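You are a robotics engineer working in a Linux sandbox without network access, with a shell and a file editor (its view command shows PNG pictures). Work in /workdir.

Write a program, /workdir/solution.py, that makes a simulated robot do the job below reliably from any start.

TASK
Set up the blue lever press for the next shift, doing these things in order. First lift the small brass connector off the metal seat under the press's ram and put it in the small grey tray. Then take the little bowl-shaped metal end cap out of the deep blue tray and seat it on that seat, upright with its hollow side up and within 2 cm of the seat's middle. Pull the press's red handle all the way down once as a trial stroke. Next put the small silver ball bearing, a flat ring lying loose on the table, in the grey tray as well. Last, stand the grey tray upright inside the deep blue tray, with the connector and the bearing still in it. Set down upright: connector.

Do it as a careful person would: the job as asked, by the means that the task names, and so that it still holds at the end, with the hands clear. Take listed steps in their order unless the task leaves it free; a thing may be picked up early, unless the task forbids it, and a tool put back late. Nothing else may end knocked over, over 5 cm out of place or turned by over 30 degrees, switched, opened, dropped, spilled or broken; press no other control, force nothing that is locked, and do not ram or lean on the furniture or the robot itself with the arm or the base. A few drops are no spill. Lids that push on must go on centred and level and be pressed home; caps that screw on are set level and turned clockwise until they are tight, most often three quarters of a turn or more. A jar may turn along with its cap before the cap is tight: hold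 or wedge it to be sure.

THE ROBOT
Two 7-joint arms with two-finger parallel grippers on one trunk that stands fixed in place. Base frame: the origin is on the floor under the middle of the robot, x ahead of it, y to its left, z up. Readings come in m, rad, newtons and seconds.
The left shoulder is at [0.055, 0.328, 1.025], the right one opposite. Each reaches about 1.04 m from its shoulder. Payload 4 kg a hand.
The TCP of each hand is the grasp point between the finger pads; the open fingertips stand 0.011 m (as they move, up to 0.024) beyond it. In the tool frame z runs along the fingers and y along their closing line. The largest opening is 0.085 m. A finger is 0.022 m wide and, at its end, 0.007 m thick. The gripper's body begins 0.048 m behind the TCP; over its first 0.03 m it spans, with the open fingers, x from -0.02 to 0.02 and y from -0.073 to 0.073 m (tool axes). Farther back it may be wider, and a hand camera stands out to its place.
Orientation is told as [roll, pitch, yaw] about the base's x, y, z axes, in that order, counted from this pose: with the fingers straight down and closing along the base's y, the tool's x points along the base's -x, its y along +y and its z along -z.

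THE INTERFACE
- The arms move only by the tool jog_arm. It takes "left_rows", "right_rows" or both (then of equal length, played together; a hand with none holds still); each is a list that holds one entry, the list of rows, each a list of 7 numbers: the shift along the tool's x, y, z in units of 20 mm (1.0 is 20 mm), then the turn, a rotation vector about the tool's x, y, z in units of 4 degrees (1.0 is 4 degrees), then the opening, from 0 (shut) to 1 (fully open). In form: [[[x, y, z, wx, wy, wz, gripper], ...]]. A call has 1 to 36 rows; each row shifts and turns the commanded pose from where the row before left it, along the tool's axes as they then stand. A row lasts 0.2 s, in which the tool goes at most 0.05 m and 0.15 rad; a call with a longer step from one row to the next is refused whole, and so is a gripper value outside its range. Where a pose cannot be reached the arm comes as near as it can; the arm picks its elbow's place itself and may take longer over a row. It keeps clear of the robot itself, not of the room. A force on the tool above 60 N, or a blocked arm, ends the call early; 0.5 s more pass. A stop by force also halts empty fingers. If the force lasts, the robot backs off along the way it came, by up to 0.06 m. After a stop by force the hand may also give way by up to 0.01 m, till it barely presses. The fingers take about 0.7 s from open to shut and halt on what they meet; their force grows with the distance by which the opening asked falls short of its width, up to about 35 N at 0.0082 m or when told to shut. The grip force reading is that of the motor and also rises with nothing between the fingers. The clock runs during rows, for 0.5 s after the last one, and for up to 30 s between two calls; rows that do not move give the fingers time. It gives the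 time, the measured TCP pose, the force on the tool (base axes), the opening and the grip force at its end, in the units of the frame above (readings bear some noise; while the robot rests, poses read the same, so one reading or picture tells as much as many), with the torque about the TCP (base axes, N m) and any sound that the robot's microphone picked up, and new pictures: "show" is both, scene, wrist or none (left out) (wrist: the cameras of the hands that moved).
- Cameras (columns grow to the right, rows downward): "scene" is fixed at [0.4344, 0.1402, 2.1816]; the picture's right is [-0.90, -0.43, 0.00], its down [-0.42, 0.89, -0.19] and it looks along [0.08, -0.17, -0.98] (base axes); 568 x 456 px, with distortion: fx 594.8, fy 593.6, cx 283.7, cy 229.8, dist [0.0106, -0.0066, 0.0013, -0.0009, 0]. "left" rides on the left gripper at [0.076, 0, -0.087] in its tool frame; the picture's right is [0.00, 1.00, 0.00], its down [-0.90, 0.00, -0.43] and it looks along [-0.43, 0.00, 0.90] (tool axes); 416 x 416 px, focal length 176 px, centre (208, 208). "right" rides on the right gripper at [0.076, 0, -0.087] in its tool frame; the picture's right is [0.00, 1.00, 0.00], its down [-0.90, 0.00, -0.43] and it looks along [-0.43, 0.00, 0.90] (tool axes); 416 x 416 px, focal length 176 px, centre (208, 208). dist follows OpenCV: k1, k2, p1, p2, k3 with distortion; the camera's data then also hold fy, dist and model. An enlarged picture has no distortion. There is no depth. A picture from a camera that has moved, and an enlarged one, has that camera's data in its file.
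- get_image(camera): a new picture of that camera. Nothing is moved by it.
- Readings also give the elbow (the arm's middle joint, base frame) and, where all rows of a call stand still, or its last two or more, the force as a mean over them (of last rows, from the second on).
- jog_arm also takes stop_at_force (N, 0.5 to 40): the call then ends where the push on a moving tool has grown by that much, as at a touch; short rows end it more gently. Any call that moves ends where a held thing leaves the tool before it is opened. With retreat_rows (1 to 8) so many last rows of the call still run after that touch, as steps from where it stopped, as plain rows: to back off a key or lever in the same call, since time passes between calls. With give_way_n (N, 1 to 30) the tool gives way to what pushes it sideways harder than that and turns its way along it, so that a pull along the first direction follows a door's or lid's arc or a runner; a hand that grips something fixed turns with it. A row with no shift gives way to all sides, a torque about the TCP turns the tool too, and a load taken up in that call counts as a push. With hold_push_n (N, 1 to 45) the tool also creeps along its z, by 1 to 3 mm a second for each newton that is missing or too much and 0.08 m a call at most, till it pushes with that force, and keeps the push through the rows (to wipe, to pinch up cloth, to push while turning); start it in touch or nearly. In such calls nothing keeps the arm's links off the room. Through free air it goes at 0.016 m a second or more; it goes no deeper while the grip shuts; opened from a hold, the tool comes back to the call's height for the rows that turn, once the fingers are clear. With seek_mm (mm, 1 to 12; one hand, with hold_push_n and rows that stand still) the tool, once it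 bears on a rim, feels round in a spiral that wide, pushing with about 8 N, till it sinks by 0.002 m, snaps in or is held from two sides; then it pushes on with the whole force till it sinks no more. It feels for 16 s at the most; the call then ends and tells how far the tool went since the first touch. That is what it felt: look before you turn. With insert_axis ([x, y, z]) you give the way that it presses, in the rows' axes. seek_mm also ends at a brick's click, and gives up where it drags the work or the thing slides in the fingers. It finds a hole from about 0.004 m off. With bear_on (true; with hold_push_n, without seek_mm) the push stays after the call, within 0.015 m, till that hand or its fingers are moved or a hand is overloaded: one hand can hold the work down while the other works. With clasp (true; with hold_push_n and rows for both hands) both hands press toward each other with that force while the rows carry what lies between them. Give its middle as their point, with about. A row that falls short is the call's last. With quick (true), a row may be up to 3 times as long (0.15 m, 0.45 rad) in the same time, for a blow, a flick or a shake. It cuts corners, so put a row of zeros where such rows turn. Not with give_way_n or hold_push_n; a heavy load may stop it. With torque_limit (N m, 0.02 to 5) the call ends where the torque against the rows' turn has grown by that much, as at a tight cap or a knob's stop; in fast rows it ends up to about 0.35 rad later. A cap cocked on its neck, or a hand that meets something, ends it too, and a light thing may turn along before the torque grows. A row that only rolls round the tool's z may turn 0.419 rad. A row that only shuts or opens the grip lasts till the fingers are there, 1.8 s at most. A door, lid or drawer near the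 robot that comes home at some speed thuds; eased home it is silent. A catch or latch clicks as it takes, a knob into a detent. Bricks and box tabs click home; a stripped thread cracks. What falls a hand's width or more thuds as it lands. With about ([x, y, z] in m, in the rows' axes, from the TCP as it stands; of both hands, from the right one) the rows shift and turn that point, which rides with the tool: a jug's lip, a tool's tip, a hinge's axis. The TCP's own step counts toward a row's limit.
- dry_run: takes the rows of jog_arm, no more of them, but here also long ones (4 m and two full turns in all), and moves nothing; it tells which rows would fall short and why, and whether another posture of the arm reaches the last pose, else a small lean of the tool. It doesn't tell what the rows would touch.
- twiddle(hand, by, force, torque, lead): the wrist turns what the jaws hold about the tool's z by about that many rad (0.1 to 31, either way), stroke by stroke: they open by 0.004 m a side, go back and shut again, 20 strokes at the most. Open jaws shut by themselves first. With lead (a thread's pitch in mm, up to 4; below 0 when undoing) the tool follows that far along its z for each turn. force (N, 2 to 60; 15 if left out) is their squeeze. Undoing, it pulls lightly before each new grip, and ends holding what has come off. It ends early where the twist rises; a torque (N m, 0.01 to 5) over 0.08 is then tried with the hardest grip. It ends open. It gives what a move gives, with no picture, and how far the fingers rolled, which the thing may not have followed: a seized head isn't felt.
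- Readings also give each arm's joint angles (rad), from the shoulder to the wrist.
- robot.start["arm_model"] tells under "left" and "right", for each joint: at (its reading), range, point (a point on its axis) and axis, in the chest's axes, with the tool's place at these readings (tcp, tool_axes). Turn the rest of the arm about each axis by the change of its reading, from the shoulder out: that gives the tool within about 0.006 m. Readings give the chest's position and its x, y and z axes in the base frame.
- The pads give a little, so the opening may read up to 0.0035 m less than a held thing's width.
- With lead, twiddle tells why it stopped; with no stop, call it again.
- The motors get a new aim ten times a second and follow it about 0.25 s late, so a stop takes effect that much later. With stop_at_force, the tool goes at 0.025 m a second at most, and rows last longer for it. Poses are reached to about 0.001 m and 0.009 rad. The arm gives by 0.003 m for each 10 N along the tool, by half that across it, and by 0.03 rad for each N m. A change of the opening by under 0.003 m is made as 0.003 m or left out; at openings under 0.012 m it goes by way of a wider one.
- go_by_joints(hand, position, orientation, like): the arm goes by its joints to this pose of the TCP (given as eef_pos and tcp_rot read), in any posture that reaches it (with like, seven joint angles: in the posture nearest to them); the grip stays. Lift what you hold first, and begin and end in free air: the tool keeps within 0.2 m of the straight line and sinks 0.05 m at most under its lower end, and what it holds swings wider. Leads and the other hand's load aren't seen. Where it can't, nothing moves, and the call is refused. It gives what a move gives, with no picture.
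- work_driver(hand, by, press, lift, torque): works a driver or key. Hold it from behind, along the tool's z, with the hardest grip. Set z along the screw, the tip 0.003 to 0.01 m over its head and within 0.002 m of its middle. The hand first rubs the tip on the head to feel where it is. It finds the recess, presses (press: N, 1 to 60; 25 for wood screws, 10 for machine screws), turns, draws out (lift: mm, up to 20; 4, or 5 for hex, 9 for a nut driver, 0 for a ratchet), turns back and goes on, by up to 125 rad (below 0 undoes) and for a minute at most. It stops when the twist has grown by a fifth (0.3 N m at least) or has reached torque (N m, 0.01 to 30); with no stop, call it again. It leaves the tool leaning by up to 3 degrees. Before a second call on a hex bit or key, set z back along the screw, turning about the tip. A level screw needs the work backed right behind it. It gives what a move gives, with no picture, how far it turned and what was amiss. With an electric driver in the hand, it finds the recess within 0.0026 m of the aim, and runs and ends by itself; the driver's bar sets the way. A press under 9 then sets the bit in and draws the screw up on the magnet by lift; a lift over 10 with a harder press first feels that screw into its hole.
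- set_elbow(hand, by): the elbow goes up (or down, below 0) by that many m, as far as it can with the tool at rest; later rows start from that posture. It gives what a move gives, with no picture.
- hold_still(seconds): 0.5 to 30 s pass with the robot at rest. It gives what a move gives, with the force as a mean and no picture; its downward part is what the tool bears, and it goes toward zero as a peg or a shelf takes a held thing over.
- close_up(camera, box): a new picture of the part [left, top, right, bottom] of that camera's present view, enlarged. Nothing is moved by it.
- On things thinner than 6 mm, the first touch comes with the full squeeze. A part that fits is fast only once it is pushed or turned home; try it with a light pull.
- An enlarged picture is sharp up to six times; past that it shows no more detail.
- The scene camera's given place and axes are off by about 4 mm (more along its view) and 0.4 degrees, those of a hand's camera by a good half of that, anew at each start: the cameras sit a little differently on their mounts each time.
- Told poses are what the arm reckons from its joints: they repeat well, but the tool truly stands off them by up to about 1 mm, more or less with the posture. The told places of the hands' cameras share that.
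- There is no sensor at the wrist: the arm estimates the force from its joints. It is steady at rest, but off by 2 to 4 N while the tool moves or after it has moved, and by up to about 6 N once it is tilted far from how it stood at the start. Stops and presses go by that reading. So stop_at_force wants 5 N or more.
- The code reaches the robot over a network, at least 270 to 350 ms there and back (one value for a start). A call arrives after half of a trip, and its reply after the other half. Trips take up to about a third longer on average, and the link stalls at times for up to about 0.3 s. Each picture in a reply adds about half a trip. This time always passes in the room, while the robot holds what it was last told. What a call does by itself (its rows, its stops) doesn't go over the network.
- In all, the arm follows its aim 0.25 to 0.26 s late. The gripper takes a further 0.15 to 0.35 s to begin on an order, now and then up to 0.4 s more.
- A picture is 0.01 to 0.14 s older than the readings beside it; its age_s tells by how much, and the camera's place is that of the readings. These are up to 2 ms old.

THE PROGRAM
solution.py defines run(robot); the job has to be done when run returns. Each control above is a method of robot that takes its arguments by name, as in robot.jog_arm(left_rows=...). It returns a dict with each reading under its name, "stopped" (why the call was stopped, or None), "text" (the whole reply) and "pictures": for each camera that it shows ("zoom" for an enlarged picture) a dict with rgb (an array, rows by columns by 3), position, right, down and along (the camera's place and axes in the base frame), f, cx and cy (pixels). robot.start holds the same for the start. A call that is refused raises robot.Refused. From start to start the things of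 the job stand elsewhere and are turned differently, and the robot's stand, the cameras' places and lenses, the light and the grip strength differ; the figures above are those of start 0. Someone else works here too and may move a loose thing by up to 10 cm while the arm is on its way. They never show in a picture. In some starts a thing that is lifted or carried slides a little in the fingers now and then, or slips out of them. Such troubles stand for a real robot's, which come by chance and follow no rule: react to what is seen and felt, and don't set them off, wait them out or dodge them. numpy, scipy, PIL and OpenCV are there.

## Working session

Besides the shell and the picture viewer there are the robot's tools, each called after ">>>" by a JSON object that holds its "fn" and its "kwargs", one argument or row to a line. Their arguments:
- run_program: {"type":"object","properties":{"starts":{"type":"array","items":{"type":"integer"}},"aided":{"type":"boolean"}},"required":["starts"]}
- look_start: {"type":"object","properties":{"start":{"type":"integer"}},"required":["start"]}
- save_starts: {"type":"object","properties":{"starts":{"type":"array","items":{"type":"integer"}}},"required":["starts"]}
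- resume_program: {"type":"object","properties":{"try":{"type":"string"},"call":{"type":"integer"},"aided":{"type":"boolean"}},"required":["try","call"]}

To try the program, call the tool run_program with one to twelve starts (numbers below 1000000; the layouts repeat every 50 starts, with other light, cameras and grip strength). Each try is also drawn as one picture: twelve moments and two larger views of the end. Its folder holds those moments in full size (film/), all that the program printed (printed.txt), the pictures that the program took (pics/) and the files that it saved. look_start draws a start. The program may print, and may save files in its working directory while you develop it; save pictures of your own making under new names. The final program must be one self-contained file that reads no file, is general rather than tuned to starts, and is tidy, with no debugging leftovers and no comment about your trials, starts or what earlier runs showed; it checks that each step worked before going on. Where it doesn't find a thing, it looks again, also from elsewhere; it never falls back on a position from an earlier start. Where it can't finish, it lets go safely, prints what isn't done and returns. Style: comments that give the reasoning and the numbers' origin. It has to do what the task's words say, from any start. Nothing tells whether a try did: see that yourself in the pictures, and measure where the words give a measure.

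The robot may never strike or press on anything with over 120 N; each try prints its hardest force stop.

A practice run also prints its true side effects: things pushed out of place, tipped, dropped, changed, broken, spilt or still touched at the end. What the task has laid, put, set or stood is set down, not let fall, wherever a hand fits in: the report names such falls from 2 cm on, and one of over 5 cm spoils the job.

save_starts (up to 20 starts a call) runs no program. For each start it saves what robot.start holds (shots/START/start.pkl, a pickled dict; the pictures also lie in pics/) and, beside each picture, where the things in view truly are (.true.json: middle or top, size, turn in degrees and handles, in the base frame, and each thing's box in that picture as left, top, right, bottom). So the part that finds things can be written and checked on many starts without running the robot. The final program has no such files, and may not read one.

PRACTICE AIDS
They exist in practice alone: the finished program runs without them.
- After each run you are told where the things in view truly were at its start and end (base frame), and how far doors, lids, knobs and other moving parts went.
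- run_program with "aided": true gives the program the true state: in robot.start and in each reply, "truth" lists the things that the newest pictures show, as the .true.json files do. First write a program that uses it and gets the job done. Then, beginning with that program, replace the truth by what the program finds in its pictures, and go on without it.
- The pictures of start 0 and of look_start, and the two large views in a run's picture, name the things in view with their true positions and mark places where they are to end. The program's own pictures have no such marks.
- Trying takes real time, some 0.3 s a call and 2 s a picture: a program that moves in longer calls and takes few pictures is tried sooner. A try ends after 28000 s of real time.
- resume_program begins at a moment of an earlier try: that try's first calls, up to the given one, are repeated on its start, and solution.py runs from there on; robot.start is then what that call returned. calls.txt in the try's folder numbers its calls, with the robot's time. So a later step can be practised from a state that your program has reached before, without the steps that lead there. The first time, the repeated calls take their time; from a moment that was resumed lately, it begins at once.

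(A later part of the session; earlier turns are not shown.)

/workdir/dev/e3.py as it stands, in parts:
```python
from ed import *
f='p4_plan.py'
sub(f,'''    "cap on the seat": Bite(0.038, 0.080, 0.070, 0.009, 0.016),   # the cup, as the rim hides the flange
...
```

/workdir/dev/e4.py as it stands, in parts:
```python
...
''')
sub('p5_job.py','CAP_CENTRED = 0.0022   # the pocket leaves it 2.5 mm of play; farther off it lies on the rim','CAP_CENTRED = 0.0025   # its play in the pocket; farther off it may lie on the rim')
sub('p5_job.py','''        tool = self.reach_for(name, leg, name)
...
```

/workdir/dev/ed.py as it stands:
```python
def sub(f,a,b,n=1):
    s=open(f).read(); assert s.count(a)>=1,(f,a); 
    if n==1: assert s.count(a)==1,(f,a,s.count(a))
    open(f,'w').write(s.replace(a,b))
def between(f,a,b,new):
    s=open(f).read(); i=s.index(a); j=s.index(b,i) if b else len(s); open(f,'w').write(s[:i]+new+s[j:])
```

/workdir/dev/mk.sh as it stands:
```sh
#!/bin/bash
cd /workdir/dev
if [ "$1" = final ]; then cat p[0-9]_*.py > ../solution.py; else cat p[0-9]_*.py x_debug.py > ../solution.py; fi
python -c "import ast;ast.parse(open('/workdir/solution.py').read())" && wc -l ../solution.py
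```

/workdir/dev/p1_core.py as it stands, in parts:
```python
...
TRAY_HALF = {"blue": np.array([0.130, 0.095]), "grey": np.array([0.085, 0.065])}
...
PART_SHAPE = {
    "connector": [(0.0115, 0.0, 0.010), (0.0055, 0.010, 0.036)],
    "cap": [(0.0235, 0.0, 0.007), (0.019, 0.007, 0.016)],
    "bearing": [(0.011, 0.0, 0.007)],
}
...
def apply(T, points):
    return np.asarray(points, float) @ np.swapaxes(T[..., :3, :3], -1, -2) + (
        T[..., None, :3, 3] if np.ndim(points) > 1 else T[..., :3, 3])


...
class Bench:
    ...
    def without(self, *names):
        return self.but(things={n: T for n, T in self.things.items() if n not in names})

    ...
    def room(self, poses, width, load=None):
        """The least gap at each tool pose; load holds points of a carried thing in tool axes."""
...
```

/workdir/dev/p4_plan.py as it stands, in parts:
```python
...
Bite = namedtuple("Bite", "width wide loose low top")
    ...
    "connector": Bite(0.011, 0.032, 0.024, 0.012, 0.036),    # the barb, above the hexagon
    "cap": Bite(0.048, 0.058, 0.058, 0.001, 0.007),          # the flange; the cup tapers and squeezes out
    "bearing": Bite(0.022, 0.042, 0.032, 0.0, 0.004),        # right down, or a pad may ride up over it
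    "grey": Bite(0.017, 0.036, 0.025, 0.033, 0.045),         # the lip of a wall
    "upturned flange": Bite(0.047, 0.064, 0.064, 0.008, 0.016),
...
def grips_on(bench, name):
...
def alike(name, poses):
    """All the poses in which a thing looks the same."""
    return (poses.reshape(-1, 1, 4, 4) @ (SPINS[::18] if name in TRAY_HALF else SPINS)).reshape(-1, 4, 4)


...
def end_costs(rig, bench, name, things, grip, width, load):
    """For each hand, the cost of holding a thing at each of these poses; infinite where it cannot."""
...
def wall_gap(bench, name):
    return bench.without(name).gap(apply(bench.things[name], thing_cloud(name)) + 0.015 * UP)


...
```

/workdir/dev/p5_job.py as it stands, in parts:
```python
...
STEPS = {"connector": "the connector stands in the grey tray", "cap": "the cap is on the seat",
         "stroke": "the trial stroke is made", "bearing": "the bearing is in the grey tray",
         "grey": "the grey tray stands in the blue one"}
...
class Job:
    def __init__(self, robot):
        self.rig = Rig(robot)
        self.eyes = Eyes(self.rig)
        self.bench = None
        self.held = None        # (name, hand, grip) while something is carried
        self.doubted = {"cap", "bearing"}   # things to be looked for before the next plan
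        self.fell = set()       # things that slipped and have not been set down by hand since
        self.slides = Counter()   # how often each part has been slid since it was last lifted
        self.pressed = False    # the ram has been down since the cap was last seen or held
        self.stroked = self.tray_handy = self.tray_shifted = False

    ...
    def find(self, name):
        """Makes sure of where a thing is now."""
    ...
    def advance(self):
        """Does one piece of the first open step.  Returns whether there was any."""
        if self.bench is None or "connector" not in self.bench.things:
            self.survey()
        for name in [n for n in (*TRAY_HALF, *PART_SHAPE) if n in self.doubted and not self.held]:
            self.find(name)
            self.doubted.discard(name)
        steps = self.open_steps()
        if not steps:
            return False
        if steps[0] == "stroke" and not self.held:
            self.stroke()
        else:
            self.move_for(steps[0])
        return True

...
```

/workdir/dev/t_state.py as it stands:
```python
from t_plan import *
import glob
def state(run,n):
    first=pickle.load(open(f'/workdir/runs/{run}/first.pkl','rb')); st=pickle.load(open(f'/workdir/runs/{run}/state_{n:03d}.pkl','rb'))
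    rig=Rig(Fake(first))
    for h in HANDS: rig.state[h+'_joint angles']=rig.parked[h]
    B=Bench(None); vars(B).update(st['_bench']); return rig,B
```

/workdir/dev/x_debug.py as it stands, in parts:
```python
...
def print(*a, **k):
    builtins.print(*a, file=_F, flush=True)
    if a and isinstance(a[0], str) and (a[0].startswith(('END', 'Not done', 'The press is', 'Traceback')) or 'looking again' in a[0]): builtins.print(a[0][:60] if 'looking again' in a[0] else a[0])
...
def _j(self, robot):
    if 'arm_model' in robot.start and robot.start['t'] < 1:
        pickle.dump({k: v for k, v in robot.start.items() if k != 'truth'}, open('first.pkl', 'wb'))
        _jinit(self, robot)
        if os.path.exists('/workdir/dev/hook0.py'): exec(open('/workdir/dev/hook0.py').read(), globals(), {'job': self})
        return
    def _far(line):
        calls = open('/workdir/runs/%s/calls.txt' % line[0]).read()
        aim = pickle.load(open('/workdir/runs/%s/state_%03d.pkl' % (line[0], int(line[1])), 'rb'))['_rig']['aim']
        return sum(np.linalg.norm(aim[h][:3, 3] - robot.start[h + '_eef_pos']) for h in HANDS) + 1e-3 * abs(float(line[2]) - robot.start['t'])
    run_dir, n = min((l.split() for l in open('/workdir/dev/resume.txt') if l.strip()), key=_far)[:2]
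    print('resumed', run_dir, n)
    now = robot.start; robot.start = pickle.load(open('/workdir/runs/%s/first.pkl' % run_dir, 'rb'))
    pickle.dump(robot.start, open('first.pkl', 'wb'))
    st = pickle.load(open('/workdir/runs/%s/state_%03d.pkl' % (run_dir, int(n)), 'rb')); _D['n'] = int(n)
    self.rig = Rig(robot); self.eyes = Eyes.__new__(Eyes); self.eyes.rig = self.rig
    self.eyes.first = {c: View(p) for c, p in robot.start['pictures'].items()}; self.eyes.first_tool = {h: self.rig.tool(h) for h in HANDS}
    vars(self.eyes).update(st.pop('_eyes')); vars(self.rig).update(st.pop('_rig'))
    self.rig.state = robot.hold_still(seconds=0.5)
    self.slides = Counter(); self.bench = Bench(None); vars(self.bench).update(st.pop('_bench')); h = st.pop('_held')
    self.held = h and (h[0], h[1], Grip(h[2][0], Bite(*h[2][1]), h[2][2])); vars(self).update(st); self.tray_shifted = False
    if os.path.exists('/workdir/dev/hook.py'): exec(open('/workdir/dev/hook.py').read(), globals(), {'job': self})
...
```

```bash
cd /workdir/dev; cat > e5.py <<'E'
from ed import *
sub('p4_plan.py','''    "cap": Bite(0.048, 0.058, 0.058, 0.001, 0.007),          # the flange; the cup tapers and squeezes out
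    "bearing": Bite(0.022, 0.042, 0.032, 0.0, 0.004),        # right down, or a pad may ride up over it
''','''    "cap": Bite(0.048, 0.058, 0.058, 0.0, 0.006),            # the flange; the cup tapers and squeezes out
    "bearing": Bite(0.022, 0.042, 0.032, 0.0, 0.004),        # right down, or a pad may ride up over it
''')
f='p5_job.py'
sub(f,'''        self.fell = set() ''','''        self.missing = set()    # things that a search has not turned up
        self.fell = set() ''')
sub(f,'''        for name in [n for n in (*TRAY_HALF, *PART_SHAPE) if n in self.doubted and not self.held]:
            self.find(name)
            self.doubted.discard(name)
''','''        for name in [n for n in (*TRAY_HALF, *PART_SHAPE) if n in self.doubted and not self.held]:
            # A missing part may lie under another one, so the steps before its own are done first.
            earlier = itertools.takewhile(name.__ne__, STEPS)
            if not (name in PART_SHAPE and name in self.missing and not all(map(self.done, earlier))):
                self.missing.add(name)
                self.find(name)
                self.missing.remove(name)
                self.doubted.remove(name)
''')
sub('x_debug.py','self.slides = Counter();','self.slides = Counter(); self.missing = set();')
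E
PYTHONPATH=. python e5.py && ./mk.sh; ls ../runs/039_start56 | grep state | tr '\n' ' '; echo "039_start56 298 669" > resume.txt
```

```text
2102 ../solution.py
state_002.pkl state_049.pkl state_080.pkl state_106.pkl state_133.pkl state_155.pkl state_195.pkl state_231.pkl state_256.pkl state_279.pkl state_298.pkl state_348.pkl state_395.pkl state_435.pkl state_478.pkl state_521.pkl 
```

>>> {"fn": "resume_program", "kwargs": {
  "try": "039_start56",
  "call": 298,
  "aided": true
}}

```text
start 56: the program ran to its end; ended at 1017 s after 150 calls; force stops 0; side effects: connector tipped; picture: runs/040_start56/film.png
truly, at the start (base frame, m): hose connector middle [0.889, -0.228, 0.828], turned -41.0 degrees; ball bearing tray inside top [0.686, 0.233, 0.757], turned -67.0 degrees; end cap middle [0.59, -0.168, 0.765], turned -1.0 degrees; lever press nest top [0.891, -0.212, 0.81], turned -135.0 degrees; lever press handle middle [0.846, -0.224, 1.313], turned to -0.0 degrees (shut 0.0, open 80.0); ball bearing middle [0.902, 0.197, 0.753], turned -63.0 degrees; ball bearing tray middle [0.686, 0.233, 0.772], turned -67.0 degrees; end cap tray inside top [0.591, -0.14, 0.757], turned 2.0 degrees; end cap tray middle [0.591, -0.14, 0.805], turned 2.0 degrees
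truly, at the end (base frame, m): hose connector middle [0.616, 0.103, 0.766], turned 106.0 degrees; ball bearing tray inside top [0.64, 0.088, 0.757], turned -76.0 degrees; end cap middle [0.89, -0.211, 0.818], turned 0.0 degrees; lever press nest top [0.891, -0.212, 0.81], turned -135.0 degrees; lever press handle middle [0.846, -0.224, 1.313], turned to -0.0 degrees (shut 0.0, open 80.0); ball bearing middle [0.632, 0.145, 0.76], turned -12.0 degrees; ball bearing tray middle [0.64, 0.088, 0.772], turned -76.0 degrees; end cap tray inside top [0.591, -0.14, 0.757], turned 2.0 degrees
truly, parts that move: lever press handle turns from 0 (shut) to 80 (open) degrees: -0 at the start, -0 to 76.3 on the way, -0 at the end; lever press ram slides from 0 (shut) to 80 (open) mm: -0 at the start, -0 to 76.3 on the way, 0 at the end
the bearing was not found; looking again
no way to move the connector was found; looking again
no way to move the connector was found; looking again
no way to move the connector was found; looking again
no way to move the connector was found; looking again
no way to move the connector was found; looking again
no way to move the connector was found; looking again
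Not done, or not confirmed: the connector stands in the grey tray; the grey tray stands in the blue one
END #448 t1017 [1902s]
```

```bash
cd /workdir/dev; grep -v "see bearing .* s0.[01]" ../runs/040_start56/dbg.txt | cut -c1-170 | head -90
```

```text
resumed 039_start56 298
#299 t670 [1152s] find grey
   #300 t670 see grey      scenez s0.06 v0.22 [0.6823 0.2175 0.75  ] err -12.7  -3.5 yaw -56.3 dz 0
#300 t670 [1154s] hunt grey
   #308 t688 see grey      scene  s0.66 v1.00 [0.6938 0.2225 0.75  ] err  -1.2   1.5 yaw -0.5 dz 0
   #308 t688 see grey      scene  s0.25 v0.47 [ 0.8995 -0.2737  0.79  ] err 204.5 -494.7 yaw 18.8 dz 40
#308 t688 [1208s] find connector
#309 t688 [1239s] hunt connector
   #311 t688 see connector scenez s0.19 v1.00 [0.6726 0.2722 0.757 ] err -10.4  14.2 TILT 85 dz 0
   #311 t688 see connector scenez s0.41 v1.00 [0.6878 0.2462 0.7695] err   4.8 -11.8 TILT 85 (fallen model) dz 12
   #312 t688 see connector scenez s0.18 v1.00 [0.6743 0.2739 0.757 ] err  -8.7  15.9 TILT 85 dz 0
   #312 t688 see connector scenez s0.33 v1.00 [0.6885 0.2463 0.7695] err   5.5 -11.7 TILT 85 (fallen model) dz 12
#312 t688 [1247s] find bearing
   #313 t688 see bearing   scenez s0.25 v0.19 [0.674  0.2762 0.757 ] err  -2.0   2.2 dz 0
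#313 t688 [1250s] hunt bearing
#328 t688 [1292s] peek [0.6647 0.2599 0.757 ]
   #332 t736 see bearing   left   s0.23 v1.00 [0.6899 0.2472 0.757 ] err  13.9 -26.8 dz 0
#338 t745 [1330s] peek [0.7339 0.3545 0.75  ]
   #343 t759 see bearing   left   s0.26 v0.35 [0.696  0.2475 0.757 ] err  20.0 -26.5 dz 0
the bearing was not found; looking again
#352 t771 [1391s] withdraw 
#352 t771 [1399s] slide connector w0 left lean 10u cost 0.1 final False
   #357 t793 see connector leftz  s0.16 v1.00 [0.6813 0.2692 0.757 ] err  -1.7  11.2 TILT 85 dz 0
   #357 t793 see connector leftz  s0.31 v1.00 [0.6937 0.2425 0.7695] err  10.7 -15.5 TILT 85 (fallen model) dz 12
   #358 shut: 0.0000 [-0.6 -1.5 -1. ]
   #360 t799 see connector leftz  s0.25 v0.44 [0.6918 0.2484 0.757 ] err   8.8  -9.6 TILT 85 dz 0
   #360 t799 see connector leftz  s0.28 v0.36 [0.6928 0.2443 0.7695] err   9.8 -13.7 TILT 85 (fallen model) dz 12
   #361 t799 see connector leftz  s0.28 v0.37 [0.6918 0.2493 0.757 ] err   8.8  -8.7 TILT 85 dz 0
   #361 t799 see connector leftz  s0.35 v0.35 [0.6934 0.2442 0.7695] err  10.4 -13.8 TILT 85 (fallen model) dz 12
   #363 t804 jog_arm left [0.695, 0.2432, 0.8187] F [-0.5, -1.7, -0.4] op 0.0 
   #364 t806 jog_arm left [0.6951, 0.2432, 0.8078] F [-1.8, -0.3, 0.9] op 0.0 
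   #365 t809 jog_arm left [0.6954, 0.2442, 0.8038] F [-2.5, -0.2, 1.5] op 0.0 stopped in row 11 (left hand): the force on the tool changed by as much as was asked; the co
   #366 t811 jog_arm left [0.6951, 0.2441, 0.8038] F [-1.2, -0.2, 0.7] op 0.0 stopped in row 6 (left hand): the force on the tool changed by as much as was asked; the com
   #368 t816 jog_arm left [0.6837, 0.2159, 0.8028] F [0.6, 0.8, 2.1] op 0.0 
   #369 shut: 0.0000 [0.5 0.4 2.3]
   #372 t822 see connector leftz  s0.17 v1.00 [0.6801 0.2225 0.757 ] err   9.1 -11.5 TILT 104 dz 6
   #372 t822 see connector leftz  s0.52 v1.00 [0.6808 0.2177 0.7695] err   9.8 -16.3 TILT 104 (fallen model) dz 18
#372 t822 [1490s] slide connector w0 left lean 10u cost 0.1 final False
   #376 t830 see connector leftz  s0.17 v1.00 [0.6796 0.2233 0.757 ] err   8.6 -10.7 TILT 104 dz 6
   #376 t830 see connector leftz  s0.54 v1.00 [0.6807 0.2179 0.7695] err   9.7 -16.1 TILT 104 (fallen model) dz 18
   #377 shut: 0.0000 [ 0.8 -0.6 -0.4]
   #379 t836 see connector leftz  s0.24 v0.44 [0.676  0.2227 0.757 ] err   5.0 -11.3 TILT 104 dz 6
   #379 t836 see connector leftz  s0.32 v0.39 [0.6818 0.2191 0.7695] err  10.8 -14.9 TILT 104 (fallen model) dz 18
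   #380 t840 jog_arm left [0.682, 0.2205, 0.8184] F [-2.1, -0.4, -1.1] op 0.0 
   #381 t842 jog_arm left [0.6821, 0.2205, 0.808] F [-0.9, 0.5, -0.2] op 0.0 
   #382 t845 jog_arm left [0.6824, 0.2197, 0.8041] F [-1.1, -1.1, -0.1] op 0.0 stopped in row 11 (left hand): the force on the tool changed by as much as was asked; the c
   #383 t847 jog_arm left [0.6822, 0.2208, 0.803] F [-0.4, -1.3, 0.4] op 0.0 stopped in row 8 (left hand): the force on the tool changed by as much as was asked; the comm
   #385 t852 jog_arm left [0.6932, 0.1926, 0.8] F [0.4, 1.2, -0.7] op 0.0 
   #386 shut: 0.0000 [ 0.5  1.1 -0.6]
#389 t858 [1550s] find connector
#390 t858 [1552s] hunt connector
   #394 t867 see connector scenez s0.27 v1.00 [0.6762 0.2764 0.757 ] err  16.2  21.4 TILT 104 dz 6
   #394 t867 see connector scenez s0.51 v1.00 [0.6652 0.2418 0.7695] err   5.2 -13.2 TILT 104 (fallen model) dz 18
   #395 t867 see connector scenez s0.23 v1.00 [0.6623 0.2454 0.757 ] err   2.3  -9.6 TILT 104 dz 6
   #395 t867 see connector scenez s0.50 v1.00 [0.6656 0.2419 0.7695] err   5.6 -13.1 TILT 104 (fallen model) dz 18
#395 t867 [1573s] slide connector w0 left lean 0d cost 0.1 final False
   #401 t885 see connector leftz  s0.17 v1.00 [0.661  0.2461 0.757 ] err   1.0  -8.9 TILT 104 dz 6
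   #401 t885 see connector leftz  s0.46 v1.00 [0.6652 0.2377 0.7695] err   5.2 -17.3 TILT 104 (fallen model) dz 18
   #402 shut: 0.0000 [ 0.   0.9 -1.4]
   #404 t890 see connector leftz  s0.21 v1.00 [0.6584 0.2452 0.757 ] err  -1.6  -9.8 TILT 104 dz 6
   #404 t890 see connector leftz  s0.50 v1.00 [0.6655 0.238  0.7695] err   5.5 -17.0 TILT 104 (fallen model) dz 18
   #405 t894 jog_arm left [0.6632, 0.2422, 0.816] F [0.3, -0.7, 0.4] op 0.0 
   #406 t896 jog_arm left [0.6634, 0.2421, 0.8062] F [0.3, 0.5, -0.3] op 0.0 
   #407 t898 jog_arm left [0.6633, 0.2421, 0.8011] F [-1.3, 0.8, 1.0] op 0.0 stopped in row 11 (left hand): the force on the tool changed by as much as was asked; the com
   #408 t900 jog_arm left [0.6634, 0.242, 0.8011] F [-0.9, 1.0, 0.9] op 0.0 stopped in row 5 (left hand): the force on the tool changed by as much as was asked; the comma
   #410 t905 jog_arm left [0.6746, 0.2155, 0.8013] F [-1.5, 2.1, 2.8] op 0.0 
   #411 shut: 0.0000 [-1.5  2.1  2.8]
   #414 t912 see connector leftz  s0.21 v1.00 [0.6692 0.2227 0.757 ] err   0.2 -10.3 TILT 104 dz 6
   #414 t912 see connector leftz  s0.48 v1.00 [0.674  0.215  0.7695] err   5.0 -18.0 TILT 104 (fallen model) dz 18
#414 t912 [1664s] take grey w17 left lean 0d cost 6.2 final False
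   #421 t934 see grey      leftz  s0.65 v0.94 [0.6969 0.2227 0.75  ] err   1.9   1.7 yaw -0.2 dz 0
   #424 t939 see grey      leftz  s0.58 v0.86 [0.6964 0.2223 0.75  ] err   1.4   1.3 yaw -0.2 dz 0
   #425 t942 jog_arm left [0.6665, 0.2927, 0.8173] F [-0.7, -1.4, -0.1] op 0.0356 
   #426 t944 jog_arm left [0.6664, 0.2929, 0.8069] F [-0.6, -1.1, 0.5] op 0.0356 
   #427 shut: 0.0172 [-0.5 -2.  -0.2]
#428 t948 [1728s] put grey w17 left lean 0d cost 6.2 final False
   #432 t955 jog_arm left [0.6237, 0.1622, 0.8176] F [-0.8, -2.0, -1.5] op 0.0168 
   #433 t958 jog_arm left [0.6236, 0.1627, 0.8075] F [-2.0, -0.1, 2.2] op 0.0168 stopped in row 9 (left hand): the force on the tool changed by as much as was asked; the 
   #437 t964 see grey      leftz  s0.71 v0.95 [0.6426 0.0897 0.75  ] err   2.6   1.7 yaw 0.3 dz 0
   #438 t964 see connector leftz  s0.24 v1.00 [0.6234 0.098  0.757 ] err   7.4  -5.0 TILT 104 dz 6
   #438 t964 see connector leftz  s0.47 v1.00 [0.6232 0.0882 0.7695] err   7.2 -14.8 TILT 104 (fallen model) dz 18
   #439 t964 see bearing   leftz  s0.69 v0.88 [0.6338 0.1461 0.757 ] err   1.8   1.1 dz 0
no way to move the connector was found; looking again
#439 t964 [1777s] withdraw 
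#439 t964 [1777s] find connector
   #440 t964 see connector scenez s0.22 v1.00 [0.6197 0.0955 0.757 ] err   3.7  -7.5 TILT 104 dz 6
   #440 t964 see connector scenez s0.49 v1.00 [0.62   0.0892 0.7695] err   4.0 -13.8 TILT 104 (fallen model) dz 18
no way to move the connector was found; looking again
#440 t964 [1793s] withdraw 
#440 t964 [1793s] find connector
```

```bash
cd /workdir/dev; ls ../runs/040_start56 | grep state | tr '\n' ' '; cat > t_56.py <<'E'
from t_state import *
for n in (352,372,439):
    rig,B=state('040_start56',n); name='connector'
    G=np.linalg.inv(B.things['grey'])
    print(n,{k:apply(G,T[:3,3]).round(3) for k,T in B.things.items() if k in('connector','bearing')}, (G@B.things['connector'])[:3,2].round(2), 'wall gap',wall_gap(B,name))
    clear=B.without(name); src=alike(name,B.things[name])
    for g in grips_on(B,name):
        c=end_costs(rig,clear,name,src,g,g.bite.wide,None)
        tools=src@g.tool
        lean=np.degrees(np.arccos(-tools[0,2,2]))
        if lean<35: print('  w',g.bite.width,'lean %.0f'%lean,'room %.1f'%(clear.room(tools[:1],g.bite.wide)[0]*1e3),{h:[(10*i,round(float(x),1)) for i,x in enumerate(v) if np.isfinite(x)] for h,v in c.items()})
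E
python t_56.py
```

```text
state_299.pkl state_352.pkl state_372.pkl state_389.pkl state_414.pkl state_439.pkl state_440.pkl state_441.pkl state_442.pkl state_443.pkl 352 {'connector': array([ 0.024, -0.004,  0.019]), 'bearing': array([ 0.022, -0.012,  0.007])} [ 0.97  0.01 -0.22] wall gap 0.0074270060285925865
  w 0.023 lean 0 room -2.1 {'left': [], 'right': []}
  w 0.023 lean 0 room -2.1 {'left': [], 'right': []}
  w 0.023 lean 10 room -1.9 {'left': [], 'right': []}
  w 0.023 lean 10 room -1.9 {'left': [], 'right': []}
  w 0.023 lean 20 room -1.2 {'left': [], 'right': []}
  w 0.023 lean 20 room -1.2 {'left': [], 'right': []}
  w 0.023 lean 30 room -0.3 {'left': [], 'right': []}
  w 0.023 lean 30 room -0.3 {'left': [], 'right': []}
  w 0.011 lean 0 room 3.4 {'left': [(0, 1.5)], 'right': []}
  w 0.011 lean 0 room 3.4 {'left': [(0, 1.5)], 'right': []}
  w 0.011 lean 10 room 0.5 {'left': [], 'right': []}
  w 0.011 lean 10 room 0.5 {'left': [], 'right': []}
  w 0.011 lean 20 room -3.3 {'left': [], 'right': []}
  w 0.011 lean 20 room -3.3 {'left': [], 'right': []}
  w 0.011 lean 30 room -14.5 {'left': [], 'right': []}
  w 0.011 lean 30 room -14.5 {'left': [], 'right': []}
372 {'connector': array([0.   , 0.014, 0.019]), 'bearing': array([ 0.022, -0.012,  0.007])} [ 0.97  0.08 -0.22] wall gap 0.014684760943055153
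  w 0.023 lean 0 room -2.1 {'left': [], 'right': []}
  w 0.023 lean 0 room -2.1 {'left': [], 'right': []}
  w 0.023 lean 10 room 1.7 {'left': [], 'right': []}
  w 0.023 lean 10 room 1.7 {'left': [], 'right': []}
  w 0.023 lean 20 room 2.1 {'left': [], 'right': []}
  w 0.023 lean 20 room 2.1 {'left': [], 'right': []}
  w 0.023 lean 30 room 1.3 {'left': [], 'right': []}
  w 0.023 lean 30 room 1.3 {'left': [], 'right': []}
  w 0.011 lean 0 room -1.9 {'left': [], 'right': []}
  w 0.011 lean 0 room -1.9 {'left': [], 'right': []}
  w 0.011 lean 10 room -1.3 {'left': [], 'right': []}
  w 0.011 lean 10 room -1.3 {'left': [], 'right': []}
  w 0.011 lean 20 room 1.8 {'left': [], 'right': []}
  w 0.011 lean 20 room 1.8 {'left': [], 'right': []}
  w 0.011 lean 30 room -1.8 {'left': [], 'right': []}
  w 0.011 lean 30 room -1.8 {'left': [], 'right': []}
439 {'connector': array([-0.003, -0.019,  0.019]), 'bearing': array([-0.057,  0.005,  0.007])} [-0.97 -0.03 -0.22] wall gap 0.017371598213911058
  w 0.023 lean 0 room -15.0 {'left': [], 'right': []}
  w 0.023 lean 0 room -15.0 {'left': [], 'right': []}
  w 0.023 lean 10 room -15.1 {'left': [], 'right': []}
  w 0.023 lean 10 room -15.1 {'left': [], 'right': []}
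  w 0.023 lean 20 room -15.1 {'left': [], 'right': []}
  w 0.023 lean 20 room -15.1 {'left': [], 'right': []}
  w 0.023 lean 30 room -15.2 {'left': [], 'right': []}
  w 0.023 lean 30 room -15.2 {'left': [], 'right': []}
  w 0.011 lean 0 room 0.8 {'left': [], 'right': []}
  w 0.011 lean 0 room 0.8 {'left': [], 'right': []}
  w 0.011 lean 10 room 1.5 {'left': [], 'right': []}
  w 0.011 lean 10 room 1.5 {'left': [], 'right': []}
  w 0.011 lean 20 room 1.3 {'left': [], 'right': []}
  w 0.011 lean 20 room 1.3 {'left': [], 'right': []}
  w 0.011 lean 30 room -1.8 {'left': [], 'right': []}
  w 0.011 lean 30 room -1.8 {'left': [], 'right': []}
```

```bash
cd /workdir/dev; grep -E "^#|looking|TILT.*fallen|shut" ../runs/039_start54/dbg.txt | sed -n '8,60p' | cut -c1-140; cat t_fall2.py | head -40
```

```text
#34 t75 [233s] take connector w11 left lean 60u cost 3.2 final True
   #52 shut: 0.0116 [0.2 0.9 1.9]
#53 t118 [296s] put connector w11 left lean 60u cost 3.2 final True
the left hand was stopped: stopped in row 21 (left hand): the held thing left the tool; the commanded pose is now the measured one; looking 
#54 t123 [307s] withdraw 
#55 t125 [310s] find connector
#56 t125 [311s] hunt connector
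   #61 t135 see connector scenez s0.60 v1.00 [0.758  0.0212 0.7625] err -12.0  15.2 TILT 103 (fallen model) dz 22
   #62 t135 see connector scenez s0.60 v1.00 [0.7578 0.021  0.7625] err -12.2  15.0 TILT 103 (fallen model) dz 22
#62 t135 [336s] take connector w23 left lean 133u cost 5.2 final False
   #68 t152 see connector leftz  s0.56 v1.00 [0.7577 0.0177 0.7625] err -12.3  11.7 TILT 103 (fallen model) dz 22
   #71 t157 see connector leftz  s0.54 v1.00 [0.7574 0.018  0.7625] err -12.6  12.0 TILT 103 (fallen model) dz 22
   #74 shut: 0.0240 [0.2 1.9 2. ]
#75 t166 [383s] put connector w23 left lean 133u cost 5.2 final False
   #84 t186 see connector leftz  s0.53 v1.00 [ 0.506  -0.1792  0.7625] err  -3.0  16.8 TILT 103 (fallen model) dz 22
#84 t186 [427s] take connector w11 right lean 48d cost 2.2 final False
   #91 t203 see connector rightz s0.52 v1.00 [ 0.5063 -0.1815  0.7625] err  -2.7  14.5 TILT 103 (fallen model) dz 22
   #94 t209 see connector rightz s0.54 v1.00 [ 0.5065 -0.1816  0.7625] err  -2.5  14.4 TILT 103 (fallen model) dz 22
   #97 shut: 0.0112 [-2.9 -4.2  2. ]
#98 t218 [484s] put connector w11 right lean 48d cost 2.2 final False
#109 t243 [552s] take connector w11 left lean 20u cost 0.5 final True
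   #123 shut: 0.0116 [0.3 0.5 1.3]
#124 t279 [621s] put connector w11 left lean 20u cost 0.5 final True
the left hand was stopped: stopped in row 10 (left hand): the held thing left the tool; the commanded pose is now the measured one; looking 
#126 t290 [651s] withdraw 
#127 t291 [654s] find connector
#128 t291 [656s] hunt connector
   #133 t302 see connector scenez s0.51 v1.00 [0.7253 0.2597 0.7695] err  -0.7 -11.3 TILT 103 (fallen model) dz 22
   #134 t302 see connector scenez s0.52 v1.00 [0.725  0.2597 0.7695] err  -1.0 -11.3 TILT 103 (fallen model) dz 22
#134 t302 [684s] slide connector w0 left lean 55u cost 1.8 final False
   #140 t321 see connector leftz  s0.51 v1.00 [0.7238 0.2548 0.7695] err  -2.2 -16.2 TILT 103 (fallen model) dz 22
the grip on the connector is too cramped; looking again
#140 t321 [714s] withdraw 
#140 t321 [718s] slide connector w0 left lean 55u cost 1.8 final False
   #144 t331 see connector leftz  s0.46 v1.00 [0.7239 0.2548 0.7695] err  -2.1 -16.2 TILT 103 (fallen model) dz 22
   #145 shut: 0.0000 [0.8 1.5 0.8]
   #156 shut: 0.0000 [ 1.2 -0.2  5.2]
   #159 t359 see connector leftz  s0.47 v0.95 [0.7066 0.2861 0.7695] err  -2.4 -15.9 TILT 103 (fallen model) dz 22
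#159 t359 [804s] take connector w11 left lean 103u cost 6.2 final False
   #166 t376 see connector leftz  s0.53 v1.00 [0.706  0.2869 0.7695] err  -3.0 -15.1 TILT 103 (fallen model) dz 22
   #169 t382 see connector leftz  s0.58 v1.00 [0.7062 0.2865 0.7695] err  -2.8 -15.5 TILT 103 (fallen model) dz 22
   #172 shut: 0.0116 [ 1.2 -0.2  1. ]
#173 t390 [862s] put connector w11 left lean 103u cost 6.2 final False
   #183 t416 see connector leftz  s0.50 v1.00 [ 0.5102 -0.137   0.7625] err -11.8 -10.0 TILT 103 (fallen model) dz 22
#183 t416 [926s] take connector w11 left lean 53d cost 3.4 final False
   #191 t434 see connector leftz  s0.52 v1.00 [ 0.5097 -0.139   0.7625] err -12.3 -12.0 TILT 103 (fallen model) dz 22
   #194 t440 see connector leftz  s0.52 v1.00 [ 0.5101 -0.1386  0.7625] err -11.9 -11.6 TILT 103 (fallen model) dz 22
   #197 shut: 0.0116 [-0.7 -0.2  1.5]
#198 t448 [986s] put connector w11 left lean 53d cost 3.4 final False
#208 t471 [1044s] take connector w11 left lean 10u cost 0.2 final True
   #220 shut: 0.0116 [0.1 1.6 0.1]
#221 t498 [1094s] put connector w11 left lean 10u cost 0.2 final True
#232 t524 [1155s] take cap w48 right lean 10u cost 5.6 final False
from t_plan import *
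def d2(L,name):
    tk=L.approach[-1]; pt=L.carry[-1]; g=pt@np.linalg.inv(L.grip.tool)
    f=lambda T:'%.0f%s'%(np.degrees(np.arccos(min(1,-T[2,2]))),'u' if T[2,0]>1e-3 else 'd')
    return '%s %s->%s tilt %.0f c%.1f'%(L.hand[0],f(tk),f(pt),np.degrees(np.arccos(np.clip(g[2,2],-1,1))),L.cost),g
rng=np.random.default_rng(int(sys.argv[1]))
for s in map(int,sys.argv[1:]):
  for name,where in eval(os.environ.get('W',"[('cap','blue')]")):
    rig,B=setup(s); 
    if name=='cap': B=B.without('connector'); B.things['cap']=B.things['cap']@FALLEN['cap']
    elif where=='grey': B.things[name]=B.things['grey']@standing([*rng.uniform(-.02,.02,2),rng.uniform(0,7)],.007)@FALLEN[name]
    else: B.things[name]=B.press@standing([-.14,rng.uniform(-.1,.1),rng.uniform(0,7)],.75)@FALLEN[name]
    o='%d %s %s:'%(s,name,where)
    for k in range(4):
        t0=time.time(); L=plan_transfer(rig,B,name)
        if not L: o+=' | FAIL %.0fs'%(time.time()-t0); break
        d,g=d2(L,name); o+=' | '+d+' %.0fs'%(time.time()-t0)
        if L.final: break
        if name=='cap' and 0.3<g[2,2]<0.9: g=pose(B.press[:3,:3],[*(g[:2,3]-0.01*unit(g[:2,2])),PLATE_Z])
        B=B.having(name,g)
    print(o,flush=True)
```

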